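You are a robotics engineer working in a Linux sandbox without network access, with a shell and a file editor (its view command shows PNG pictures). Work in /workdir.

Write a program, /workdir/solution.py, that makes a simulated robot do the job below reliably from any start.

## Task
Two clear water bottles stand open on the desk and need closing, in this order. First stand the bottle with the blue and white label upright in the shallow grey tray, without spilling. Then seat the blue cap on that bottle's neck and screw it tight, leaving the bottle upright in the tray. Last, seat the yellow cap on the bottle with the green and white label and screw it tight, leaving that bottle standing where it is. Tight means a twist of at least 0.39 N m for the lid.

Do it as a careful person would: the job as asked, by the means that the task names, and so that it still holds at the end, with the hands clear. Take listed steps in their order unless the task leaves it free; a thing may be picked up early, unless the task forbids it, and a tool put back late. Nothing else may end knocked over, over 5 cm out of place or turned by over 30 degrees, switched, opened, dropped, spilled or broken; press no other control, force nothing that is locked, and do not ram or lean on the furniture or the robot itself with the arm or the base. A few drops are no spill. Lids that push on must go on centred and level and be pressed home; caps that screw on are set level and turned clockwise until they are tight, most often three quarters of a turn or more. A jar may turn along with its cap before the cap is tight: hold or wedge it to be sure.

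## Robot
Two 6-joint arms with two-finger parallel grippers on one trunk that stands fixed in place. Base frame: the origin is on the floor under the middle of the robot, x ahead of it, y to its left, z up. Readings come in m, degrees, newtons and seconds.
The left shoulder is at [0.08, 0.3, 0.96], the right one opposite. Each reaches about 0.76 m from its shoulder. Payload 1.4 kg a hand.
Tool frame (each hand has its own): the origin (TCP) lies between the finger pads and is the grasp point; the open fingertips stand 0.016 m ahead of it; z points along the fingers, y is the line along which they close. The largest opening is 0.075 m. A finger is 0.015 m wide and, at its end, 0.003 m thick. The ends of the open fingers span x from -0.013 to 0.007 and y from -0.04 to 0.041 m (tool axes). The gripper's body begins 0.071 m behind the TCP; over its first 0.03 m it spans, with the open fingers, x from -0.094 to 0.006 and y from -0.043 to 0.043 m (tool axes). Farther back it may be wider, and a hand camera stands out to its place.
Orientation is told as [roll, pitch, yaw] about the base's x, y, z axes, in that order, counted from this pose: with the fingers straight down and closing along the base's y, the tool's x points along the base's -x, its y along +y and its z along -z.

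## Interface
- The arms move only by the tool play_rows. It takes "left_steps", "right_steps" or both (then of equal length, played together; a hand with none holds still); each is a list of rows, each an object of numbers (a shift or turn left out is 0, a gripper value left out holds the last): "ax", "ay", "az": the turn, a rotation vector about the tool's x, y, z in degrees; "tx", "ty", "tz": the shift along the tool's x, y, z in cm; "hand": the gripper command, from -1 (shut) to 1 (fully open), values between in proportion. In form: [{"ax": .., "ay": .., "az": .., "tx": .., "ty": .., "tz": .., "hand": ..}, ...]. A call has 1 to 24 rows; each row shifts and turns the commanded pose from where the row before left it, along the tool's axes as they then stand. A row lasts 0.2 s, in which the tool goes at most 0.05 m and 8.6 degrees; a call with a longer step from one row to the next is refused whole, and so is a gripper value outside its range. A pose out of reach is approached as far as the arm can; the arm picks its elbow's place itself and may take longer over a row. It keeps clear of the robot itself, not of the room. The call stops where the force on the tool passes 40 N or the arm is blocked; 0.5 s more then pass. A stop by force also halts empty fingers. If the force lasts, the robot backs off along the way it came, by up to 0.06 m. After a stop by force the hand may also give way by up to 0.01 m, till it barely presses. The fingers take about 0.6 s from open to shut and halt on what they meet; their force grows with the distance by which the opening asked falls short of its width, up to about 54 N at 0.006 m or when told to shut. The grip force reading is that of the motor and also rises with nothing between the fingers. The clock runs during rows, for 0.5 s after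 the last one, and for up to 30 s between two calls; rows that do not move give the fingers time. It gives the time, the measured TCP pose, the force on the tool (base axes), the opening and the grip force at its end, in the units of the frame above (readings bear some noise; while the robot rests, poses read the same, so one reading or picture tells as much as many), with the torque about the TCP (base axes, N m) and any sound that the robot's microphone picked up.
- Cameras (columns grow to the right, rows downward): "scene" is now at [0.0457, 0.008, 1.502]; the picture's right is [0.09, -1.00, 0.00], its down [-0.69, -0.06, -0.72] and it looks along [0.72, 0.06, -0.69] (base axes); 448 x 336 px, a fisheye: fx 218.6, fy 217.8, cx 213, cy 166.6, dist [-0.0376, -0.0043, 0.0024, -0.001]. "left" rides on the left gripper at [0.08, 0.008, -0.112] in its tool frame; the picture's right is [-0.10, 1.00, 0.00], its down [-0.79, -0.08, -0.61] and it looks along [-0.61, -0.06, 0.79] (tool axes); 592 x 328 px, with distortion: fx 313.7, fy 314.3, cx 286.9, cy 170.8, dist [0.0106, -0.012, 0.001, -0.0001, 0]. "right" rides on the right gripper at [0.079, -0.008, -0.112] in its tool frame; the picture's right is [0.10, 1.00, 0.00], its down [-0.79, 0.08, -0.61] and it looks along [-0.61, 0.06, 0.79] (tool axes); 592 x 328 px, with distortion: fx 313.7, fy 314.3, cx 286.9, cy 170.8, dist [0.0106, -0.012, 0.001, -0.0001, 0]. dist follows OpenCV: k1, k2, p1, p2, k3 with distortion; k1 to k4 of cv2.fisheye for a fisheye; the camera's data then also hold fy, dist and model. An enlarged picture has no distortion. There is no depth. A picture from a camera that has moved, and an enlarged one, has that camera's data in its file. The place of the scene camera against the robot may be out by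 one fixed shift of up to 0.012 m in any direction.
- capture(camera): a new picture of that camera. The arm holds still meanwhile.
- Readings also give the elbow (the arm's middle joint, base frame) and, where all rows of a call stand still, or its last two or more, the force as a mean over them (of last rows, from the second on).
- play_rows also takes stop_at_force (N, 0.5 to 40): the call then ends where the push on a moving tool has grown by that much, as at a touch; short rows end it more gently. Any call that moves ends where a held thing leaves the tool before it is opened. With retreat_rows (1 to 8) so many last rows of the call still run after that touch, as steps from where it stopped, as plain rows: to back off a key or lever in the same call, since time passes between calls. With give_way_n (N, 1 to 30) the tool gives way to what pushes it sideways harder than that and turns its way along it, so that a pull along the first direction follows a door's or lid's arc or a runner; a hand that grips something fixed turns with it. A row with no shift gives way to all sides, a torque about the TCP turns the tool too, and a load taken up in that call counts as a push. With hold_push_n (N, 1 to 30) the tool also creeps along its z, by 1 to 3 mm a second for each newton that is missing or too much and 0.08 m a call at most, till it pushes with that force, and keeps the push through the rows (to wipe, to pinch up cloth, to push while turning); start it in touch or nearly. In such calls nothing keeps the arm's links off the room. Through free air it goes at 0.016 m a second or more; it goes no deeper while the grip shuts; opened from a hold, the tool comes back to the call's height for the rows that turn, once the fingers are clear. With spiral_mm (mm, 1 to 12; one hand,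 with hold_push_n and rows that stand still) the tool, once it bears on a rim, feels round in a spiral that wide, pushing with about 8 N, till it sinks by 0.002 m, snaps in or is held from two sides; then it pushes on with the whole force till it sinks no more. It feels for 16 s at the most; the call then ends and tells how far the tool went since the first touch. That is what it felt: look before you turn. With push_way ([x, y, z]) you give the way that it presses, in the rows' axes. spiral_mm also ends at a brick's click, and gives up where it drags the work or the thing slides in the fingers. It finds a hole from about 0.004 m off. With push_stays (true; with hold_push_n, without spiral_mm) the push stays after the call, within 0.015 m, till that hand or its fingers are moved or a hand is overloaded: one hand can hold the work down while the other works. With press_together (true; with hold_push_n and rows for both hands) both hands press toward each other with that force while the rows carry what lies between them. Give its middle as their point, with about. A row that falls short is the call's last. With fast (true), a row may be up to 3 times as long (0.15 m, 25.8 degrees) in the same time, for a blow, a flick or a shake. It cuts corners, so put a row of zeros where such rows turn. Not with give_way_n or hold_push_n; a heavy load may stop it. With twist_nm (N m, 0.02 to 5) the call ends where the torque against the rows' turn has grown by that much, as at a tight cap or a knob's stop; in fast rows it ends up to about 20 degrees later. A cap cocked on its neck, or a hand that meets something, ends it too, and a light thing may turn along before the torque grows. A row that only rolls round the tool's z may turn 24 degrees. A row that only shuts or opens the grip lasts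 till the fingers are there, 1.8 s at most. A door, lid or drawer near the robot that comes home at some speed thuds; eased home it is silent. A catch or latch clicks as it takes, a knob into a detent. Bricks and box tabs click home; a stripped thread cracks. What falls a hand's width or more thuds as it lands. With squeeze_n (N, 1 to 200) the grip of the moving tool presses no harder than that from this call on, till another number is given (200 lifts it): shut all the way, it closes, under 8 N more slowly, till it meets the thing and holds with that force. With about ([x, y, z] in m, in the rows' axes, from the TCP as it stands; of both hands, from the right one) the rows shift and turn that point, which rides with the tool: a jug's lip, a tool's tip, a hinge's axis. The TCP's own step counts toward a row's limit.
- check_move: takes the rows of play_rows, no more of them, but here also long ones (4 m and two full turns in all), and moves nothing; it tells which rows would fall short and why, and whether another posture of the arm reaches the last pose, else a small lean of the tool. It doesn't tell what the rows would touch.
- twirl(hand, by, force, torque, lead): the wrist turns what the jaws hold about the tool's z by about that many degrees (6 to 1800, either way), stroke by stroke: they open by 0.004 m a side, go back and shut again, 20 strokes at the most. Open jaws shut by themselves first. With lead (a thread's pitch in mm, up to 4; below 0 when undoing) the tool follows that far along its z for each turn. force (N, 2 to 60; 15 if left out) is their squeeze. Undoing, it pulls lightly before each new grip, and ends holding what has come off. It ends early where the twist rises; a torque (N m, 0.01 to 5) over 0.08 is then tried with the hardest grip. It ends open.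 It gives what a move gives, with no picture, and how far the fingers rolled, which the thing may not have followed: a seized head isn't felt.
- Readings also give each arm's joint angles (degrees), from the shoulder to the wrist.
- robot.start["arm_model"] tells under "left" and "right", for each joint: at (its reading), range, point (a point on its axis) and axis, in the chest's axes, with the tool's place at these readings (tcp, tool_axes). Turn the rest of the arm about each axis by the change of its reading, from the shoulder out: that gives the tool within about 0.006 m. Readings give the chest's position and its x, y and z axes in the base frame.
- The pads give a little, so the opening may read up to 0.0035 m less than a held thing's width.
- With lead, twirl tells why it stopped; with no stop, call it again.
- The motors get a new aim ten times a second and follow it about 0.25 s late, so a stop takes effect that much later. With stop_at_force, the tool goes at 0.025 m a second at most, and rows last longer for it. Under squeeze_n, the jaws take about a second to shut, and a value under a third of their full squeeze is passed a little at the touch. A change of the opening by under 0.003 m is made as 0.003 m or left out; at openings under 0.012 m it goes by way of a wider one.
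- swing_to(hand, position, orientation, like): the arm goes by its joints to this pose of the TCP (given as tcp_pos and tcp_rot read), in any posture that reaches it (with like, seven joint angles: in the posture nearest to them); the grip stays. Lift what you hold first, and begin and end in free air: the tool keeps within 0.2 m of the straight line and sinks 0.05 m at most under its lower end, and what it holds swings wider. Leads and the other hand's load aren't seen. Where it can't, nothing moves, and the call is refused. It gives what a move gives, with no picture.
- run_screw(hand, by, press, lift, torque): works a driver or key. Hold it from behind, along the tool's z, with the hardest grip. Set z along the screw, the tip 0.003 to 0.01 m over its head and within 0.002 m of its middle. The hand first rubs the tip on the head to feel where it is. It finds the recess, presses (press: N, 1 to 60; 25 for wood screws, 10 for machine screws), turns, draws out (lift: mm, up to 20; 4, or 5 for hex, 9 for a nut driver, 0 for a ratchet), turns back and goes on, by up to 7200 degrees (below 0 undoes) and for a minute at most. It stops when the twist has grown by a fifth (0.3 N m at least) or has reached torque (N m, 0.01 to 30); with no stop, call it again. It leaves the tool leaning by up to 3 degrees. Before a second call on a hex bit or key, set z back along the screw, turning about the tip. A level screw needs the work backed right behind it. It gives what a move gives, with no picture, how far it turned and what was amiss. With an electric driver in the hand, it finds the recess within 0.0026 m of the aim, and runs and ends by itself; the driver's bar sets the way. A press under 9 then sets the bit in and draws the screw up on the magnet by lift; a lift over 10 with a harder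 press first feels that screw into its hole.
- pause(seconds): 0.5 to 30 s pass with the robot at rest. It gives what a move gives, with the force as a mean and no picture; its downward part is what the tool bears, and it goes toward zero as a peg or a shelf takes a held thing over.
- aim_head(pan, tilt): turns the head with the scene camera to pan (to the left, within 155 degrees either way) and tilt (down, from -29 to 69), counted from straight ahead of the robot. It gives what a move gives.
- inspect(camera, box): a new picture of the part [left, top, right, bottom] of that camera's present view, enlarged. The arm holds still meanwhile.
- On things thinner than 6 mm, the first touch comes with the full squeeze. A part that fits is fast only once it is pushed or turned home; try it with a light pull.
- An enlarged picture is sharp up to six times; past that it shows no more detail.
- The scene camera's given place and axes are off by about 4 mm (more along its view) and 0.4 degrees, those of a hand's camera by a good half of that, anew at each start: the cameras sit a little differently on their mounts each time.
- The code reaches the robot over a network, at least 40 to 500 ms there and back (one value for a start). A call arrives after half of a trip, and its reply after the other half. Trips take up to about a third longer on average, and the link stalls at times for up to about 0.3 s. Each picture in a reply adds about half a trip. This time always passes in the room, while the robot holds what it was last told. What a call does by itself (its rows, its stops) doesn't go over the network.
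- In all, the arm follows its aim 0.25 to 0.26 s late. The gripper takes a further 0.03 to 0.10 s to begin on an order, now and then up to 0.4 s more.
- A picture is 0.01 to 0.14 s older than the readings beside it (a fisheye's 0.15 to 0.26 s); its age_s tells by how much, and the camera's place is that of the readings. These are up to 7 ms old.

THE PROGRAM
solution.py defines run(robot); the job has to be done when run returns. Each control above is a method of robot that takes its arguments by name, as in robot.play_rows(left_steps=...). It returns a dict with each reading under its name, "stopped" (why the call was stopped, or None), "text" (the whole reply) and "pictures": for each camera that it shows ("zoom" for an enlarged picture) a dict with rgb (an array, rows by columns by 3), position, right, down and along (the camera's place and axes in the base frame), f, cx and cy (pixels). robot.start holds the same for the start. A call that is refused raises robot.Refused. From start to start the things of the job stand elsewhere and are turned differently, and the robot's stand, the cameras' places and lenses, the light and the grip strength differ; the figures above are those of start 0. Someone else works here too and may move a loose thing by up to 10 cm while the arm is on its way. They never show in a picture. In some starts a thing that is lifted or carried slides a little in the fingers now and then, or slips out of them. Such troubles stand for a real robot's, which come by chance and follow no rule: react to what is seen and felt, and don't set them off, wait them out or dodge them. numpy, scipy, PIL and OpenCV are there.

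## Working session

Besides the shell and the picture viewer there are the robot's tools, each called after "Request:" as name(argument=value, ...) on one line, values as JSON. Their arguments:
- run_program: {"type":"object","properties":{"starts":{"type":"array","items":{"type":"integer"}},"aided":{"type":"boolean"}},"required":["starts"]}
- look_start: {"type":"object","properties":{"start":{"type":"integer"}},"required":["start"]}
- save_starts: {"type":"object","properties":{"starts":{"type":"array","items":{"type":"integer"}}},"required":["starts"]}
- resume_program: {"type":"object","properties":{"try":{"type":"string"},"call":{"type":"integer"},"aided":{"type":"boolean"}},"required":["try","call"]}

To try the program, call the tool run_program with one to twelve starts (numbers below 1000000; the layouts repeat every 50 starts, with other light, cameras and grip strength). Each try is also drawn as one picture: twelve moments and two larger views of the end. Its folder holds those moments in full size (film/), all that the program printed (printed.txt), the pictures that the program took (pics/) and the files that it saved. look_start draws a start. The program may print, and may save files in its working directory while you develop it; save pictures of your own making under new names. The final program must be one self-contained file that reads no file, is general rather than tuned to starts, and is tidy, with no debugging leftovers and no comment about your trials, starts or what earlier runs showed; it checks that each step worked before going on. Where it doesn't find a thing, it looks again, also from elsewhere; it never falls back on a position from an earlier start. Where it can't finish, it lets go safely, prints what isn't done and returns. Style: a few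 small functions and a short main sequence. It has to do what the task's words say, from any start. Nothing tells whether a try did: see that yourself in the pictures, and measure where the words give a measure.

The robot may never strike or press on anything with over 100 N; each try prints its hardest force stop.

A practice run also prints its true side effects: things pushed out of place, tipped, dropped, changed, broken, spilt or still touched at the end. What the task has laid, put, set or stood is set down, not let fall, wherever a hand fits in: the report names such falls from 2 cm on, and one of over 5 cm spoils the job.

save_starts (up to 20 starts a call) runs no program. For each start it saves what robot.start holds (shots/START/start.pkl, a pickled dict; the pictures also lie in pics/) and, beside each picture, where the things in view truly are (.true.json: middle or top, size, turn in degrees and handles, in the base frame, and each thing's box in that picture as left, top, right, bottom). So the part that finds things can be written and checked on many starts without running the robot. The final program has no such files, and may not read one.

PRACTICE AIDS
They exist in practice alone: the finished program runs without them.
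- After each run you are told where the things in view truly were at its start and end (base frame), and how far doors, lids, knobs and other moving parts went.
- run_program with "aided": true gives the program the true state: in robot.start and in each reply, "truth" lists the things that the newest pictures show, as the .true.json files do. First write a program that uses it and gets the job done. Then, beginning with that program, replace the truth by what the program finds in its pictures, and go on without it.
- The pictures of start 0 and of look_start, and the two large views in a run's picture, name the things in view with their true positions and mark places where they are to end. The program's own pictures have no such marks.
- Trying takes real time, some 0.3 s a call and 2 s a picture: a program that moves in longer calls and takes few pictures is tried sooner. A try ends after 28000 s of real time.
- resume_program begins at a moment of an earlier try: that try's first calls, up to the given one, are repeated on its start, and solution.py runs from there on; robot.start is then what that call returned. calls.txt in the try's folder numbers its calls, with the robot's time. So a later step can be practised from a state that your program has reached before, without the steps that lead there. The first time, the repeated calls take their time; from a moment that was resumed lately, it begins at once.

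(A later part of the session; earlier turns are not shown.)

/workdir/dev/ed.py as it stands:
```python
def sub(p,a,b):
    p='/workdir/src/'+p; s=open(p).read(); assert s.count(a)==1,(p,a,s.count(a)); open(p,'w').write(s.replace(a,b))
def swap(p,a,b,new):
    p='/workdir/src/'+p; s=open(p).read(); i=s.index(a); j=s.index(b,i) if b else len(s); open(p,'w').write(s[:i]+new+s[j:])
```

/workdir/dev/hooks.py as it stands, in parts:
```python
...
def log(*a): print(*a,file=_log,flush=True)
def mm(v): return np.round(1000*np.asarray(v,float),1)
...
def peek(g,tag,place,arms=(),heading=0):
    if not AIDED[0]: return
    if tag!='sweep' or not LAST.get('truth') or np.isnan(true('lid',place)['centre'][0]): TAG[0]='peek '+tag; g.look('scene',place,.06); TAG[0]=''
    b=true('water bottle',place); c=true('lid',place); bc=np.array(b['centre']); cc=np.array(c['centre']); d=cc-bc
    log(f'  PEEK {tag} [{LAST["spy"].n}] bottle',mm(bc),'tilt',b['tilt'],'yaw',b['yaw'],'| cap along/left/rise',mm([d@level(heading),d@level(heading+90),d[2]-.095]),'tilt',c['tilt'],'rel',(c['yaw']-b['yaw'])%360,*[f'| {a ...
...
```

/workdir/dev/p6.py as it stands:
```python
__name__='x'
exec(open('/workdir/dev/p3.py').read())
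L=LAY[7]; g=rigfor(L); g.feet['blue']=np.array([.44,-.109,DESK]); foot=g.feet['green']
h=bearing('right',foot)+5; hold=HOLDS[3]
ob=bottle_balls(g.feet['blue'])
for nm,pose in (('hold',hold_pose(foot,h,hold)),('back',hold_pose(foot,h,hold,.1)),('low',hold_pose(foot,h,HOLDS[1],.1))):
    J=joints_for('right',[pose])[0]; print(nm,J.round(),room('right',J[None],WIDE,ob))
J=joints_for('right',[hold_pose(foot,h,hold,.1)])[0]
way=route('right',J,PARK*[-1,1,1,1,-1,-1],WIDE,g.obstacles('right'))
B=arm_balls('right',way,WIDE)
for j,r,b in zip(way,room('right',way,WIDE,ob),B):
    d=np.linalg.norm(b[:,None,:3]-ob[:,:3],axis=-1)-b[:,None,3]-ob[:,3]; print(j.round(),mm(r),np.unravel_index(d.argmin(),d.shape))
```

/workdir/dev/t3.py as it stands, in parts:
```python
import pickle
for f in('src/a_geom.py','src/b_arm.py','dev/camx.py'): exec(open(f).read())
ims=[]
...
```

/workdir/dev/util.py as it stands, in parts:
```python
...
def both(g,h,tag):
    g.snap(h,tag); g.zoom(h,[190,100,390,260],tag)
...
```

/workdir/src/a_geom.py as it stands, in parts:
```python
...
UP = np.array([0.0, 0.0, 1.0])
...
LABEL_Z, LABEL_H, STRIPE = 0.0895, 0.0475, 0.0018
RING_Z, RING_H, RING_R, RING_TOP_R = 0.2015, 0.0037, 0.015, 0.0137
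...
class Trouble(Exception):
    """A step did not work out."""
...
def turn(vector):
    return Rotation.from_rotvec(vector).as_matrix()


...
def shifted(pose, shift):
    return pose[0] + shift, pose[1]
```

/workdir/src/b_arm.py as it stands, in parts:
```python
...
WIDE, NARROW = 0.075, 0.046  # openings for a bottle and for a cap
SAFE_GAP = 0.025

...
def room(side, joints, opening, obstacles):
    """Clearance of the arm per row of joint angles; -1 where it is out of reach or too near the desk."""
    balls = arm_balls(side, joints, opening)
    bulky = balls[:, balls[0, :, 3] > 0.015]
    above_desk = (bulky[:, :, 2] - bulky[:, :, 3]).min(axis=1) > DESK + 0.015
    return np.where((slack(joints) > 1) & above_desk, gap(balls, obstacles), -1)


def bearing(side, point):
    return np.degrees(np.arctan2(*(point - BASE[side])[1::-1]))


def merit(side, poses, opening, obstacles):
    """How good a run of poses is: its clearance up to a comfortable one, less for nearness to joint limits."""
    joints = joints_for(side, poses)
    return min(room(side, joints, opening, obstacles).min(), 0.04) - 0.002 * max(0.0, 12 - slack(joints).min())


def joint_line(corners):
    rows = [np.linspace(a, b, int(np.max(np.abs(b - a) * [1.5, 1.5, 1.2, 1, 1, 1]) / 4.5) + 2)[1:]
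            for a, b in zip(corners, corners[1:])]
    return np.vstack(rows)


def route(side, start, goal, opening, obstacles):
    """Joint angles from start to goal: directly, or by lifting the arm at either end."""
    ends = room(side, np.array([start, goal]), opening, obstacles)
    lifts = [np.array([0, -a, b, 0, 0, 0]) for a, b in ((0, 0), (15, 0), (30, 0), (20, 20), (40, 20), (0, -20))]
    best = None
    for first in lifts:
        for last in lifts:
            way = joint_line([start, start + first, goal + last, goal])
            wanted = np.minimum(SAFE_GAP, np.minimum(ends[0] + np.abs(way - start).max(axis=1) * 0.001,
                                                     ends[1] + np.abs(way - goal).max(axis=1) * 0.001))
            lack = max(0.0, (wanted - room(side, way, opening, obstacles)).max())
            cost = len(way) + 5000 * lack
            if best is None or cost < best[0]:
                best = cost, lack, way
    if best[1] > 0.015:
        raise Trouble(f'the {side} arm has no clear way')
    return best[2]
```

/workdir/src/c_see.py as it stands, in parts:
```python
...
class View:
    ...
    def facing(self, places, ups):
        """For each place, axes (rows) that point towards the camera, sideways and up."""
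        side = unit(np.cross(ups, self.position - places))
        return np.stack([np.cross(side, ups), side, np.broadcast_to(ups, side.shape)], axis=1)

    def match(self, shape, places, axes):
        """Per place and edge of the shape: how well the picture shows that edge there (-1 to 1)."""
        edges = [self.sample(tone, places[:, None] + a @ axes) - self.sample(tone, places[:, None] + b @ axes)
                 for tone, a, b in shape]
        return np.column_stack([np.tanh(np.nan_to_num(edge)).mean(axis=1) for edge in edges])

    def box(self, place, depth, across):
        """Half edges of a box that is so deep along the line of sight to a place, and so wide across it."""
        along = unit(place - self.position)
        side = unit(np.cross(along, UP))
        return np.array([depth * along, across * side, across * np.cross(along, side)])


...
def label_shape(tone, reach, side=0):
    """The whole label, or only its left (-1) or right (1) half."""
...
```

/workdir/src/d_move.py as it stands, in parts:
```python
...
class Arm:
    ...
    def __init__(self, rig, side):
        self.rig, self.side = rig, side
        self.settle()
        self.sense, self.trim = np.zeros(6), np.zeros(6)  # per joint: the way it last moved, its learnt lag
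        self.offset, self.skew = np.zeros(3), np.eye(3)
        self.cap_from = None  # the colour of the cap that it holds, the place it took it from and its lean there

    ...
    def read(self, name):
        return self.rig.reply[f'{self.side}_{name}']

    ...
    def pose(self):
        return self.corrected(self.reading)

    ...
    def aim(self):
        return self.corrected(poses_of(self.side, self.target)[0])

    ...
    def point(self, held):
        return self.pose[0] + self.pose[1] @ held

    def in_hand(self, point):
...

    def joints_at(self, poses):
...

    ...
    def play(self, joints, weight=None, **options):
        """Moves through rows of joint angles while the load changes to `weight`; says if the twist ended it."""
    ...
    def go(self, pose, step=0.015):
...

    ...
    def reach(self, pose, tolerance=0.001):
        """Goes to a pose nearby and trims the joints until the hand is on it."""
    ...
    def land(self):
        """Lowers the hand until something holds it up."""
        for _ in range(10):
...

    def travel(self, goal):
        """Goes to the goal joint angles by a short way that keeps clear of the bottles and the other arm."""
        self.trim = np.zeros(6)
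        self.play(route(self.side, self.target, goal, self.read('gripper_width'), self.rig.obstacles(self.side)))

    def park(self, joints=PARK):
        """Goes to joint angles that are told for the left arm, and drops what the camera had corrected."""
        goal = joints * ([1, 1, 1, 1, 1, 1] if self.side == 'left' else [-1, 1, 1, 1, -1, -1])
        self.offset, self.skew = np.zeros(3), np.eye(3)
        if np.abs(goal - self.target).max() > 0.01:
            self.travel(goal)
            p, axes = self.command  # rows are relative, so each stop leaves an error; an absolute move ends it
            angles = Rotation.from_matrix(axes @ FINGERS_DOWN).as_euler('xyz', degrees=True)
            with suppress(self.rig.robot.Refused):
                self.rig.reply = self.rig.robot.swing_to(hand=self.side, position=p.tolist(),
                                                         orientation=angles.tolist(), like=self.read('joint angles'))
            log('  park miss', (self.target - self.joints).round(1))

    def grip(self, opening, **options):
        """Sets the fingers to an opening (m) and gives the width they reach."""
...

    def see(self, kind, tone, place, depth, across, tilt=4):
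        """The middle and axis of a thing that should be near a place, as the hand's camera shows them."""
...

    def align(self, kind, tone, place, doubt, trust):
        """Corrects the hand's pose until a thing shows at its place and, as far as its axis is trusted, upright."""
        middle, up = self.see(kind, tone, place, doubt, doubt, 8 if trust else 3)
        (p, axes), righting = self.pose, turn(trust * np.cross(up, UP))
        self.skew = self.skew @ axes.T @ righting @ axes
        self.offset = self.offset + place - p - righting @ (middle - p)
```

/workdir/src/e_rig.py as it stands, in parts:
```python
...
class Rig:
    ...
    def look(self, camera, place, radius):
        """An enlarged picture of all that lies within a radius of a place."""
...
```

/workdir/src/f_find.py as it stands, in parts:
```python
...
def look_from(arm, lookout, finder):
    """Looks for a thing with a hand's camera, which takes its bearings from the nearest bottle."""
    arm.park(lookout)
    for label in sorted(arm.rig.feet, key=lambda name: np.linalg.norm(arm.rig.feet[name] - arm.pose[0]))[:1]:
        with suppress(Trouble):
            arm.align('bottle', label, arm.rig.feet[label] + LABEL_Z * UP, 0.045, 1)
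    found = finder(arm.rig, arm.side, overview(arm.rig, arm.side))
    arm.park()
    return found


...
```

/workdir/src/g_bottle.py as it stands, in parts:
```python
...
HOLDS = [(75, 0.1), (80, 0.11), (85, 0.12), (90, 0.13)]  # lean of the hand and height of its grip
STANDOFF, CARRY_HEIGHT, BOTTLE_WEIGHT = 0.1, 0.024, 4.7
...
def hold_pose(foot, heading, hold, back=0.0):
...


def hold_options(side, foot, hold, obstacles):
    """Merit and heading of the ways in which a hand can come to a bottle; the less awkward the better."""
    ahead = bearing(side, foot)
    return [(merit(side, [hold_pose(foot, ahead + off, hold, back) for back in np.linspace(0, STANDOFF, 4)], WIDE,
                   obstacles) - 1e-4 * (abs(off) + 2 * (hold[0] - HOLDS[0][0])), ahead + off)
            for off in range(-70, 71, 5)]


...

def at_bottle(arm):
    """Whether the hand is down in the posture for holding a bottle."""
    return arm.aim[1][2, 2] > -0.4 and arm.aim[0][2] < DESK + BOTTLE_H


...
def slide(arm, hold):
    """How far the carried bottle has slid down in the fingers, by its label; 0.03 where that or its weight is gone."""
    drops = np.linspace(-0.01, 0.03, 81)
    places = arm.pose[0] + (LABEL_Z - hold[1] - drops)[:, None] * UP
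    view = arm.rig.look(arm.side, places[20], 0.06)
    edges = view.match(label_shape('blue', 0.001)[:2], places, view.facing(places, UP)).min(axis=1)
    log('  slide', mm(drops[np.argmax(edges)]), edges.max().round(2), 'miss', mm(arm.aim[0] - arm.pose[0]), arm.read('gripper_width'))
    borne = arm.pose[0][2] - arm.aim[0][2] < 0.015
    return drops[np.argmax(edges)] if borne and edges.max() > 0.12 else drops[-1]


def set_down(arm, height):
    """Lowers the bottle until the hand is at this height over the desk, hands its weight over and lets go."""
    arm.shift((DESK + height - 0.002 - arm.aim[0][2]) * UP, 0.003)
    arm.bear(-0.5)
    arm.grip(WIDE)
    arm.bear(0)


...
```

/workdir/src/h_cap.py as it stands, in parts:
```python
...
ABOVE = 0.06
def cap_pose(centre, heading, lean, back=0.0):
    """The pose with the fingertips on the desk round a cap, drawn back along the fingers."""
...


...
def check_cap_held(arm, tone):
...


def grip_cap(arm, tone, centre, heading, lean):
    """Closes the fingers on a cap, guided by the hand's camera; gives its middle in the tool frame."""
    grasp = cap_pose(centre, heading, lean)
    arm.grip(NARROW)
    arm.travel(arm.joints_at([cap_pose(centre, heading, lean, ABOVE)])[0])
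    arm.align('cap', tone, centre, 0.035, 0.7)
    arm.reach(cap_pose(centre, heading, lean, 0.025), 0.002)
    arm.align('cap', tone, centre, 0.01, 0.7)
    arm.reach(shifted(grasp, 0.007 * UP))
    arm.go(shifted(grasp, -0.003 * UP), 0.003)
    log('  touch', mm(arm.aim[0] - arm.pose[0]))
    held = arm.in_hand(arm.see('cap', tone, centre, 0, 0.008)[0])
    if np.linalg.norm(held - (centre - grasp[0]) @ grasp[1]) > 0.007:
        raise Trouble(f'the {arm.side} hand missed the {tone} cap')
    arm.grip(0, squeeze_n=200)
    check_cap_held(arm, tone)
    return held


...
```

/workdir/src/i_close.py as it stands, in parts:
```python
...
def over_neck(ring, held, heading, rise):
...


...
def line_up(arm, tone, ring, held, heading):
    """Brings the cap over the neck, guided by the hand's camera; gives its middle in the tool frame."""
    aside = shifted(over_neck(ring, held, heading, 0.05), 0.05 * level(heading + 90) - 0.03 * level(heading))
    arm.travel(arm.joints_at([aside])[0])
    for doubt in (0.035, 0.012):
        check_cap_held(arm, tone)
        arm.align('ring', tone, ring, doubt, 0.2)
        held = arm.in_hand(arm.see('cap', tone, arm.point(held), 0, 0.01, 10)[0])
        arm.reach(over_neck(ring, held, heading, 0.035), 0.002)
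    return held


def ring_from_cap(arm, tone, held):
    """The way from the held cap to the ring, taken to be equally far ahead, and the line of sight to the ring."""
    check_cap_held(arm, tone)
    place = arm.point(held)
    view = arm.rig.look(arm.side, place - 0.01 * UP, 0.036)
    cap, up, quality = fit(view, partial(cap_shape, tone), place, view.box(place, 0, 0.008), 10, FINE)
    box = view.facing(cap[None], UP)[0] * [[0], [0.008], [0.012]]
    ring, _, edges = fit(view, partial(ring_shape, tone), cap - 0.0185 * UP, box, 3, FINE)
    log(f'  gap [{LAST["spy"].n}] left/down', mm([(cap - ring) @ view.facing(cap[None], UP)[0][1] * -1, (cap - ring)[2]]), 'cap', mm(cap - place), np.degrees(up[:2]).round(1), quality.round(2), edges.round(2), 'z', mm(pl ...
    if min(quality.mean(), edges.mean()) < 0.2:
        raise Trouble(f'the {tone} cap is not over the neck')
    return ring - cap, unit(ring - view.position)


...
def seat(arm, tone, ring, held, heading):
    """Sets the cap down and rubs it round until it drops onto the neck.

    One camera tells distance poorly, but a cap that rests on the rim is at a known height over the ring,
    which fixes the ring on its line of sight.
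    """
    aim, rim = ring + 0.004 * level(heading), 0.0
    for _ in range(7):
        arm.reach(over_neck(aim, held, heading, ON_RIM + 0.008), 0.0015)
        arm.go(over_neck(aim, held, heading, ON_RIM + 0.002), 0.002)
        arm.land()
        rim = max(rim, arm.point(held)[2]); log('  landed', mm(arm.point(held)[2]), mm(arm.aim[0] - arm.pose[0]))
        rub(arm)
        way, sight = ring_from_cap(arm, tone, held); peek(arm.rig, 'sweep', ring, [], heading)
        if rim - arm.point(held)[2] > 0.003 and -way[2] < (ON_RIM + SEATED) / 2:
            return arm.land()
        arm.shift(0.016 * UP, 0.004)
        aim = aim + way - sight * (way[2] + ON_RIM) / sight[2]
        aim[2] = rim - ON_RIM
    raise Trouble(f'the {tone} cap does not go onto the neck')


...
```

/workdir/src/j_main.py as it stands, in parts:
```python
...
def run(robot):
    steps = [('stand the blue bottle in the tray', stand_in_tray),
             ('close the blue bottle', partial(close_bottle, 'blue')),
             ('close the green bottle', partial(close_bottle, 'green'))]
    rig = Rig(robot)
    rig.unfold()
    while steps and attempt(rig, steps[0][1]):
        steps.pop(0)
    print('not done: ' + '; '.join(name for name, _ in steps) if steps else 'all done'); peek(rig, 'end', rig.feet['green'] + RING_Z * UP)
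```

View /workdir/m.png

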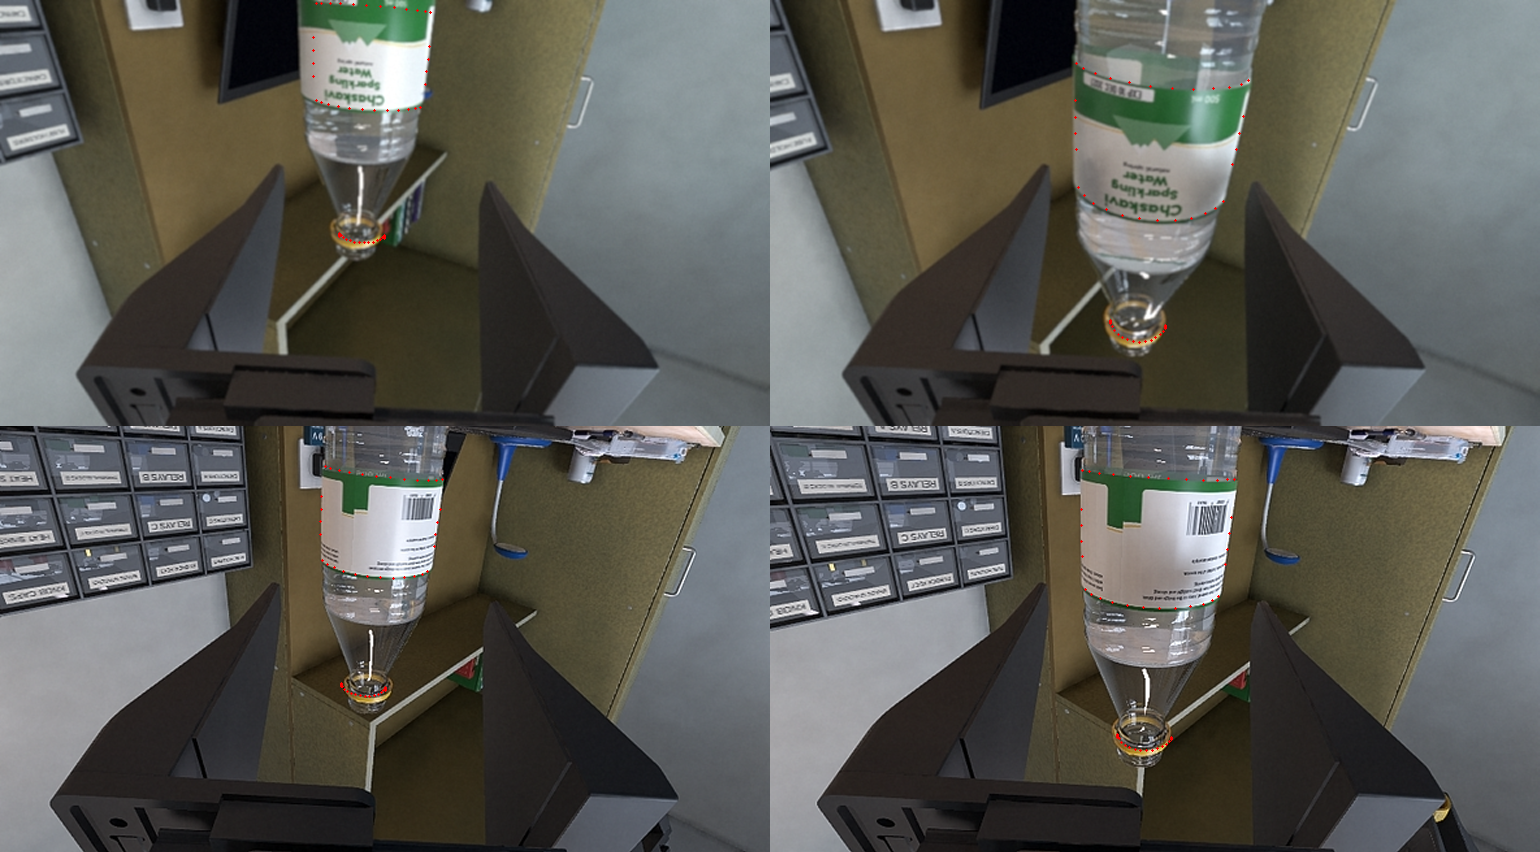

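```bash
cd /workdir && python3 - <<'E'
exec(open('dev/ed.py').read())
swap('b_arm.py','def route(',None,'''def route(side, start, goal, opening, obstacles):
    """Joint angles from start to goal, with the arm lifted at either end as far as a wide berth is worth it."""
    lifts = [np.array([0, -shoulder, elbow, 0, 0, 0])
             for shoulder, elbow in ((0, 0), (15, 0), (30, 0), (45, 0), (20, 20), (40, 20), (0, -20), (20, -20))]
    ways = [joint_line([start, start + first, goal + last, goal]) for first in lifts for last in lifts]
    way = min(ways, key=lambda way: np.sum(1 + (BERTH / (np.maximum(room(side, way, opening, obstacles), 0) + 0.01)) ** 3))
    rooms = room(side, np.vstack([start, way]), opening, obstacles)
    log('  route', side, len(way), mm([rooms[0], rooms.min(), rooms[-1]]))
    if rooms.min() < min(0.02, rooms[0] - 0.005, rooms[-1] - 0.005):
        raise Trouble(f'the {side} arm has no clear way')
    return way
''')
sub('b_arm.py',"SAFE_GAP = 0.025","BERTH = 0.1")
swap('d_move.py','    def travel(','    def park(','''    def travel(self, goal):
        """Goes to the goal joint angles by a way that keeps clear of the bottles and the other arm."""
        self.trim = np.zeros(6)
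        obstacles = self.rig.obstacles(self.side) - [*self.offset, 0]
        self.play(route(self.side, self.target, goal, self.read('gripper_width'), obstacles))

''')
sub('d_move.py',"""        self.offset, self.skew = np.zeros(3), np.eye(3)
        if np.abs(goal""","""        if np.abs(goal""")
sub('d_move.py',"""            log('  park miss', (self.target - self.joints).round(1))
""","""            log('  park miss', (self.target - self.joints).round(1))
        self.offset, self.skew = np.zeros(3), np.eye(3)
""")
swap('d_move.py','    def align(',None,'''    def align(self, kind, tone, place, doubt, tilt, trust):
        """Corrects the hand's pose until a thing shows at its place and, as far as its axis is trusted, upright."""
        middle, up = self.see(kind, tone, place, doubt, doubt, tilt)
        (p, axes), righting = self.pose, turn(trust * np.cross(up, UP))
        self.skew = self.skew @ axes.T @ righting @ axes
        self.offset = self.offset + place - p - righting @ (middle - p)
        return np.linalg.norm(middle - place)

    def home_in(self, kind, tone, place, far, near, trust):
        """Goes to a thing by a far and a near pose, and corrects the hand's pose from both."""
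        self.travel(self.joints_at([far])[0])
        self.align(kind, tone, place, 0.035, 8, trust)
        for _ in range(4):
            self.reach(near, 0.0015)
            if self.align(kind, tone, place, 0.012, 4, 0.7 * trust) < 0.007:
                return
        raise Trouble(f'the {self.side} hand cannot make out the {tone} {kind}')
''')
sub('f_find.py',"LABEL_Z * UP, 0.045, 1)","LABEL_Z * UP, 0.045, 8, 1)")
swap('g_bottle.py','def hold_options(','def at_bottle(','''def coming(foot, heading, hold):
    """The far, the near and the last pose on the way to a hold; only from low holds is the whole label in view."""
    return [hold_pose(foot, heading, HOLDS[0], STANDOFF), hold_pose(foot, heading, min(hold, HOLDS[1]), 0.055),
            hold_pose(foot, heading, hold)]


def hold_options(side, foot, hold, obstacles):
    """Merit and heading of the ways in which a hand can come to a bottle; the less awkward the better."""
    ahead = bearing(side, foot)
    return [(merit(side, coming(foot, ahead + off, hold), WIDE, obstacles)
             - 1e-4 * (abs(off) + 2 * (hold[0] - HOLDS[0][0])), ahead + off) for off in range(-70, 71, 5)]


def grip_bottle(arm, label, heading, hold):
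    """Brings the open hand round a bottle, guided by its camera, and closes it."""
    foot = arm.rig.feet[label]
    far, near, last = coming(foot, heading, hold)
    arm.grip(WIDE)
    arm.home_in('bottle', label, foot + LABEL_Z * UP, far, near, 0.8)
    arm.reach(last, 0.0015)
    width = arm.grip(0, squeeze_n=45); log('  width', width, 'miss', mm(arm.aim[0] - arm.pose[0]))
    if not 0.052 < width < 0.068:
        raise Trouble(f'the {arm.side} hand missed the {label} bottle')


''')
swap('g_bottle.py','    drops = np.linspace(-0.01','def set_down(','''    drops = np.linspace(-0.01, 0.03, 81)
    places = arm.pose[0] + (LABEL_Z - hold[1] - drops)[:, None] * UP
    view = arm.rig.look(arm.side, places[-1], 0.05)
    edge = view.match(label_shape('blue', 0.001)[:1], places, view.facing(places, UP))[:, 0]
    log('  slide', mm(drops[np.argmax(edge)]), edge.max().round(2), 'miss', mm(arm.aim[0] - arm.pose[0]), arm.read('gripper_width'))
    borne = arm.pose[0][2] - arm.aim[0][2] < 0.011
    return drops[np.argmax(edge)] if borne and edge.max() > 0.15 else drops[-1]


''')
swap('h_cap.py',"    arm.travel(arm.joints_at([cap_pose(centre, heading, lean, ABOVE)])[0])","    arm.reach(shifted(grasp, 0.007","""    arm.home_in('cap', tone, centre, cap_pose(centre, heading, lean, ABOVE), cap_pose(centre, heading, lean, 0.025), 0.8)
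""")
swap('i_close.py',"    arm.travel(arm.joints_at([aside])[0])","def ring_from_cap","""    check_cap_held(arm, tone)
    arm.home_in('ring', tone, ring, aside, over_neck(ring, held, heading, 0.037), 0.25)
    check_cap_held(arm, tone)
    return arm.in_hand(arm.see('cap', tone, arm.point(held), 0, 0.01, 10)[0])


""")
sub('i_close.py',"view.box(place, 0, 0.008), 10","view.box(place, 0, 0.008) * [[0], [1], [0.35]], 10")
sub('i_close.py',"            return arm.land()\n","            return arm.go(shifted(arm.pose, -0.006 * UP), 0.002)\n")
sub('j_main.py',"peek(rig, 'end', rig.feet['green'] + RING_Z * UP)","peek(rig, 'end', rig.feet.get('green', UP) + RING_Z * UP)")
E
./mk.sh dev/s11.py; python3 dev/p6.py | sed 's/np.int64//g' | awk 'NR%3==1'
```

```text
hold [ 56.  72.  56. -39.   6.  -0.] [0.145]
      route right 41 [ 61  58 228][ 55.  50.  98. -61.   8.  -0.] 128 ((9), (5))
[ 55.  43.  98. -61.   8.  -0.] 141 ((9), (7))
[ 52.  35.  98. -57.   8.  -0.] 142 ((9), (7))
[ 45.  26.  97. -45.   7.  -0.] 141 ((9), (7))
[ 38.  17.  96. -32.   6.  -0.] 110 ((23), (7))
[ 31.   8.  95. -20.   5.  -0.] 111 ((23), (7))
[24. -1. 94. -7.  4. -0.] 148 ((23), (7))
[17. -9. 94.  5.  3. -0.] 203 ((23), (7))
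[  9. -18.  93.  18.   3.  -0.] 262 ((23), (7))
[  2. -27.  92.  30.   2.  -0.] 319 ((23), (7))
[ -5. -36.  91.  43.   1.  -0.] 361 ((30), (7))
[-12. -45.  90.  55.   0.   0.] 370 ((0), (5))
[-12. -36.  99.  55.   0.   0.] 305 ((30), (7))
[-12. -28. 107.  55.   0.   0.] 242 ((30), (7))
```

Request:
run_program(starts=[18,5,7,4], aided=true)

```text
start 18: the program ran to its end; ended at 450 s after 316 calls; force stops 0; side effects: none; picture: runs/026_start18/film.png
truly, at the start (base frame, m): water bottle middle [0.593, 0.069, 0.866], turned 55.0 degrees; grey battery tray top [0.43, -0.16, 0.763], turned 0.0 degrees; water bottle middle [0.409, 0.14, 0.866], turned 0.0 degrees; grey battery tray middle [0.43, -0.16, 0.766], turned 0.0 degrees; lid middle [0.53, -0.24, 0.766], turned -90.0 degrees; lid middle [0.53, 0.23, 0.766], turned -90.0 degrees; soldering iron middle [0.711, -0.205, 0.799], turned -90.0 degrees; green practice board middle [0.645, -0.085, 0.774], turned -90.0 degrees; transistor bag middle [0.657, 0.5, 0.765]; steel board holder middle [0.645, -0.085, 0.767], turned -90.0 degrees; soldering iron rest middle [0.71, -0.19, 0.783], turned -90.0 degrees; test button middle [0.676, 0.088, 0.78], slid to -0.0 (shut 0.0, open 0.002); experiment board middle [0.75, 0.31, 0.78], turned -87.0 degrees; yellow battery tester middle [0.695, 0.105, 0.774], turned -94.0 degrees; top desk drawer middle [0.535, -0.569, 0.618], slid to 0.0 (shut 0.0, open 0.36); kitchen scale tare button middle [0.674, -0.575, 0.779], slid to -0.0 (shut 0.0, open 0.002)
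truly, at the end (base frame, m): water bottle middle [0.435, -0.167, 0.87], turned 78.0 degrees; grey battery tray top [0.43, -0.161, 0.763], turned 0.0 degrees; water bottle middle [0.415, 0.14, 0.866], turned -3.0 degrees; lid middle [0.435, -0.167, 0.974], turned -54.0 degrees; lid middle [0.415, 0.14, 0.97], turned 40.0 degrees; grey battery tray middle [0.43, -0.161, 0.766], turned 0.0 degrees
truly, parts that move: test button slides from 0 (shut) to 2 (open) mm: -0 at the start, -0 to -0 on the way, -0 at the end; top desk drawer slides from 0 (shut) to 360 (open) mm: 0 at the start, 0 to 0 on the way, 0 at the end; kitchen scale tare button slides from 0 (shut) to 2 (open) mm: -0 at the start, -0 to -0 on the way, -0 at the end; yellow bell button slides from 0 (shut) to 2 (open) mm: -0 at the start, -0 to -0 on the way, -0 at the end; servo dial turns from 0 (shut) to 180 (open) degrees: 0 at the start, 0 to 0 on the way, 0 at the end; motor switch slides from 0 (shut) to 12 (open) mm: 0 at the start, 0 to 0 on the way, 0 at the end; yellow propeller turns from 0 (shut) to 360 (open) degrees: -0 at the start, -0 to -0 on the way, -0 at the end; second bay contact spring slides from 0 (shut) to 2 (open) mm: -0 at the start, -0 to -0 on the way, -0 at the end
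all done

start 5: the program ran to its end; ended at 526 s after 362 calls; force stops 0; side effects: none; picture: runs/026_start5/film.png
truly, at the start (base frame, m): water bottle middle [0.519, 0.035, 0.866], turned 66.0 degrees; grey battery tray top [0.43, -0.16, 0.763], turned 0.0 degrees; water bottle middle [0.422, 0.062, 0.866], turned 104.0 degrees; lid middle [0.53, -0.24, 0.766], turned -90.0 degrees; grey battery tray middle [0.43, -0.16, 0.766], turned 0.0 degrees; lid middle [0.53, 0.23, 0.766], turned -90.0 degrees; yellow bell button middle [0.702, 0.273, 0.779], slid to -0.0 (shut 0.0, open 0.002); soldering iron middle [0.711, -0.205, 0.799], turned -90.0 degrees; green practice board middle [0.645, -0.085, 0.774], turned -90.0 degrees; steel board holder middle [0.645, -0.085, 0.767], turned -90.0 degrees; soldering iron rest middle [0.71, -0.19, 0.783], turned -90.0 degrees; test button middle [0.676, 0.088, 0.78], slid to -0.0 (shut 0.0, open 0.002); experiment board middle [0.75, 0.31, 0.78], turned -87.0 degrees; yellow battery tester middle [0.695, 0.105, 0.774], turned -94.0 degrees; top desk drawer middle [0.535, -0.569, 0.618], slid to 0.0 (shut 0.0, open 0.36); kitchen scale tare button middle [0.674, -0.575, 0.779], slid to -0.0 (shut 0.0, open 0.002)
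truly, at the end (base frame, m): water bottle middle [0.441, -0.167, 0.87], turned 25.0 degrees; grey battery tray top [0.432, -0.162, 0.763], turned 0.0 degrees; water bottle middle [0.428, 0.057, 0.866], turned 103.0 degrees; lid middle [0.441, -0.167, 0.974], turned -51.0 degrees; lid middle [0.428, 0.058, 0.97], turned 7.0 degrees; grey battery tray middle [0.432, -0.162, 0.766], turned 0.0 degrees
truly, parts that move: yellow bell button slides from 0 (shut) to 2 (open) mm: -0 at the start, -0 to -0 on the way, -0 at the end; test button slides from 0 (shut) to 2 (open) mm: -0 at the start, -0 to -0 on the way, -0 at the end; top desk drawer slides from 0 (shut) to 360 (open) mm: 0 at the start, 0 to 0 on the way, 0 at the end; kitchen scale tare button slides from 0 (shut) to 2 (open) mm: -0 at the start, -0 to -0 on the way, -0 at the end; servo dial turns from 0 (shut) to 180 (open) degrees: 0 at the start, 0 to 0 on the way, 0 at the end; yellow propeller turns from 0 (shut) to 360 (open) degrees: -0 at the start, -0 to -0 on the way, -0 at the end; second bay contact spring slides from 0 (shut) to 2 (open) mm: -0 at the start, -0 to -0 on the way, -0 at the end; first bay contact spring slides from 0 (shut) to 2 (open) mm: -0 at the start, -0 to -0 on the way, -0 at the end
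all done

start 7: the program ran to its end; ended at 553 s after 360 calls; force stops 0; side effects: none; picture: runs/026_start7/film.png
truly, at the start (base frame, m): water bottle middle [0.505, 0.068, 0.866], turned 39.0 degrees; grey battery tray top [0.43, -0.11, 0.763], turned 0.0 degrees; water bottle middle [0.457, 0.325, 0.866], turned -19.0 degrees; lid middle [0.53, -0.19, 0.766], turned -90.0 degrees; grey battery tray middle [0.43, -0.11, 0.766], turned 0.0 degrees; lid middle [0.53, 0.28, 0.766], turned -90.0 degrees; soldering iron middle [0.711, -0.155, 0.799], turned -90.0 degrees; empty white reel middle [0.585, -0.595, 0.772], turned -70.0 degrees; soldering iron rest middle [0.71, -0.14, 0.783], turned -90.0 degrees; top desk drawer middle [0.535, -0.519, 0.618], slid to 0.0 (shut 0.0, open 0.36); green practice board middle [0.645, -0.035, 0.774], turned -90.0 degrees; steel board holder middle [0.645, -0.035, 0.767], turned -90.0 degrees; test button middle [0.676, 0.138, 0.78], slid to -0.0 (shut 0.0, open 0.002); kitchen scale middle [0.76, -0.47, 0.769], turned -90.0 degrees; yellow battery tester middle [0.695, 0.155, 0.774], turned -94.0 degrees; soldering iron lead middle [0.823, -0.284, 0.766]
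truly, at the end (base frame, m): water bottle middle [0.439, -0.112, 0.87], turned 55.0 degrees; grey battery tray top [0.43, -0.107, 0.763], turned 0.0 degrees; water bottle middle [0.455, 0.326, 0.866], turned -19.0 degrees; lid middle [0.455, 0.326, 0.97], turned 62.0 degrees; lid middle [0.439, -0.112, 0.974], turned -48.0 degrees; grey battery tray middle [0.43, -0.107, 0.766], turned 0.0 degrees
truly, parts that move: top desk drawer slides from 0 (shut) to 360 (open) mm: 0 at the start, 0 to 0 on the way, 0 at the end; test button slides from 0 (shut) to 2 (open) mm: -0 at the start, -0 to -0 on the way, -0 at the end; servo dial turns from 0 (shut) to 180 (open) degrees: 0 at the start, 0 to 0 on the way, 0 at the end; first bay contact spring slides from 0 (shut) to 2 (open) mm: -0 at the start, -0 to -0 on the way, -0 at the end; second bay contact spring slides from 0 (shut) to 2 (open) mm: -0 at the start, -0 to -0 on the way, -0 at the end; motor switch slides from 0 (shut) to 12 (open) mm: 0 at the start, 0 to 0 on the way, 0 at the end; tester contact spring slides from 0 (shut) to 2 (open) mm: -0 at the start, -0 to -0 on the way, -0 at the end; board power switch slides from 0 (shut) to 12 (open) mm: 0 at the start, 0 to 0 on the way, 0 at the end
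all done

start 4: the program ran to its end; ended at 585 s after 385 calls; force stops 0; side effects: none; picture: runs/026_start4/film.png
truly, at the start (base frame, m): water bottle middle [0.633, 0.148, 0.866], turned 75.0 degrees; grey battery tray top [0.48, -0.11, 0.763], turned 0.0 degrees; water bottle middle [0.505, 0.327, 0.866], turned -41.0 degrees; grey battery tray middle [0.48, -0.11, 0.766], turned 0.0 degrees; lid middle [0.58, -0.19, 0.766], turned -90.0 degrees; lid middle [0.58, 0.28, 0.766], turned -90.0 degrees; soldering iron middle [0.761, -0.155, 0.799], turned -90.0 degrees; top desk drawer middle [0.585, -0.519, 0.618], slid to 0.0 (shut 0.0, open 0.36); empty white reel middle [0.635, -0.595, 0.772], turned -70.0 degrees; soldering iron rest middle [0.76, -0.14, 0.783], turned -90.0 degrees; green practice board middle [0.695, -0.035, 0.774], turned -90.0 degrees; steel board holder middle [0.695, -0.035, 0.767], turned -90.0 degrees
truly, at the end (base frame, m): water bottle middle [0.481, -0.121, 0.87], turned 88.0 degrees; water bottle middle [0.511, 0.327, 0.866], turned -52.0 degrees; lid middle [0.511, 0.327, 0.97], turned -140.0 degrees; lid middle [0.481, -0.121, 0.974], turned -3.0 degrees; grey battery tray middle [0.478, -0.115, 0.766], turned -2.0 degrees
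truly, parts that move: top desk drawer slides from 0 (shut) to 360 (open) mm: 0 at the start, 0 to 0 on the way, 0 at the end; test button slides from 0 (shut) to 2 (open) mm: -0 at the start, -0 to -0 on the way, -0 at the end; yellow bell button slides from 0 (shut) to 2 (open) mm: -0 at the start, -0 to -0 on the way, -0 at the end; servo dial turns from 0 (shut) to 180 (open) degrees: 0 at the start, 0 to 0 on the way, 0 at the end; motor switch slides from 0 (shut) to 12 (open) mm: 0 at the start, 0 to 0 on the way, 0 at the end; board power switch slides from 0 (shut) to 12 (open) mm: 0 at the start, 0 to 0 on the way, 0 at the end; second bay contact spring slides from 0 (shut) to 2 (open) mm: -0 at the start, -0 to -0 on the way, -0 at the end; first bay contact spring slides from 0 (shut) to 2 (open) mm: -0 at the start, -0 to -0 on the way, -0 at the end
all done
```

```bash
cd /workdir && ls && wc -l src/*.py dev/hooks.py dev/s11.py && cat mk.sh lg.sh && cat dev/hooks.py dev/s11.py dev/ed.py
```

```text
dev
lay.py
lg.sh
m.png
m1.png
mk.sh
pics
runs
shots
solution.py
src
src_old1
src_old2
src_old3
start0
   68 src/a_geom.py
  124 src/b_arm.py
  150 src/c_see.py
  171 src/d_move.py
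   53 src/e_rig.py
   93 src/f_find.py
  156 src/g_bottle.py
   97 src/h_cap.py
  143 src/i_close.py
   41 src/j_main.py
   48 dev/hooks.py
    1 dev/s11.py
 1145 total
#!/bin/bash
cd /workdir; cat src/[a-z]_*.py dev/hooks.py "$@" > solution.py; python3 -c "import ast;ast.parse(open('solution.py').read())"
#!/bin/bash
# usage: lg.sh run start [extra grep -v pattern]
grep -v "^    reach\|park miss${3:+\\|$3}" /workdir/runs/$1_start$2/log.txt | sed 's/ off \[.*//; s/; the commanded pose is now the measured one//; s/  */ /g; s/\[ /[/g' | cut -c1-175


# ================= practice logging (not part of the program)
import pickle,sys,traceback
_log=open('log.txt','w'); LOG=[]; TAG=['']; LAST={}
np.set_printoptions(precision=4,suppress=True,linewidth=220)
def log(*a): print(*a,file=_log,flush=True)
def mm(v): return np.round(1000*np.asarray(v,float),1)
class Spy:
    def __init__(s,robot): s._r=robot; s.start=robot.start; s.Refused=robot.Refused; s.n=0; LAST['reply']=robot.start; LAST['spy']=s
    def __getattr__(s,name):
        f=getattr(s._r,name)
        def call(**k):
            r=f(**k); s.n+=1; LAST['clock']=r.get('clock',LAST.get('clock'))
            if 'left_tcp_pos' in r: LAST['reply']=r
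            if r.get('pictures'):
                fr=sys._getframe(1); names=[]
                while fr and len(names)<4: names.append(fr.f_code.co_name); fr=fr.f_back
                LAST['truth']=r.get('truth')
                for key,pic in r['pictures'].items():
                    LOG.append(dict(tag=TAG[0] or '/'.join(n for n in names[::-1] if n not in('look','<listcomp>','run','_run')),n=s.n,cam=k.get('camera'),pic=pic,truth=r.get('truth'),read={a:b for a,b in LAST['reply'].items() if a not in('pictures','truth','text')}))
            else:
                extra=[l for l in r.get('text','').split('\n') if not l.startswith(('clock','left_','right_','chest','head')) and 'joints allow' not in l]
                if extra: log(f'  [{s.n}]',name,' | '.join(extra)[:330])
            return r
        return call
def true(name,p):
    ts=[t for t in (LAST.get('truth') or []) if t['name']==name and 'centre' in t]
    return min(ts,key=lambda t:np.linalg.norm(np.array(t['centre'])-p)) if ts else dict(centre=[np.nan]*3,tilt=-1,yaw=0,foot_top_z=[0,0])
def wrap(f):
    def g(robot):
        AIDED[0]=bool(robot.start.get('truth'))
        try: f(Spy(robot))
        except Exception: log(traceback.format_exc()); print('CRASH',traceback.format_exc()[-90:])
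        finally: log('end clock',LAST.get('clock'),'calls',LAST['spy'].n); pickle.dump(LOG,open('log.pkl','wb'))
    return g

def peek(g,tag,place,arms=(),heading=0):
    if not AIDED[0]: return
    if tag!='sweep' or not LAST.get('truth') or np.isnan(true('lid',place)['centre'][0]): TAG[0]='peek '+tag; g.look('scene',place,.06); TAG[0]=''
    b=true('water bottle',place); c=true('lid',place); bc=np.array(b['centre']); cc=np.array(c['centre']); d=cc-bc
    log(f'  PEEK {tag} [{LAST["spy"].n}] bottle',mm(bc),'tilt',b['tilt'],'yaw',b['yaw'],'| cap along/left/rise',mm([d@level(heading),d@level(heading+90),d[2]-.095]),'tilt',c['tilt'],'rel',(c['yaw']-b['yaw'])%360,*[f'| {a.side[0]} miss {mm(a.aim[0]-a.pose[0])}' for a in arms])
def peek2(g,look=False):
    if not AIDED[0]: return
    if look: TAG[0]='peek'; g.look('scene',np.array([.48,-.08,.85]),.25); TAG[0]=''
    t=true('grey battery tray',np.zeros(3)); b=true('water bottle',np.array([.45,-.25,.86]))
    log('  PEEK bottle-tray',mm(np.array(b['centre'])-t['centre']),'tilt',b['tilt'],b['foot_top_z'])
AIDED=[False]
run=wrap(run)
def sub(p,a,b):
    p='/workdir/src/'+p; s=open(p).read(); assert s.count(a)==1,(p,a,s.count(a)); open(p,'w').write(s.replace(a,b))
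def swap(p,a,b,new):
    p='/workdir/src/'+p; s=open(p).read(); i=s.index(a); j=s.index(b,i) if b else len(s); open(p,'w').write(s[:i]+new+s[j:])
```

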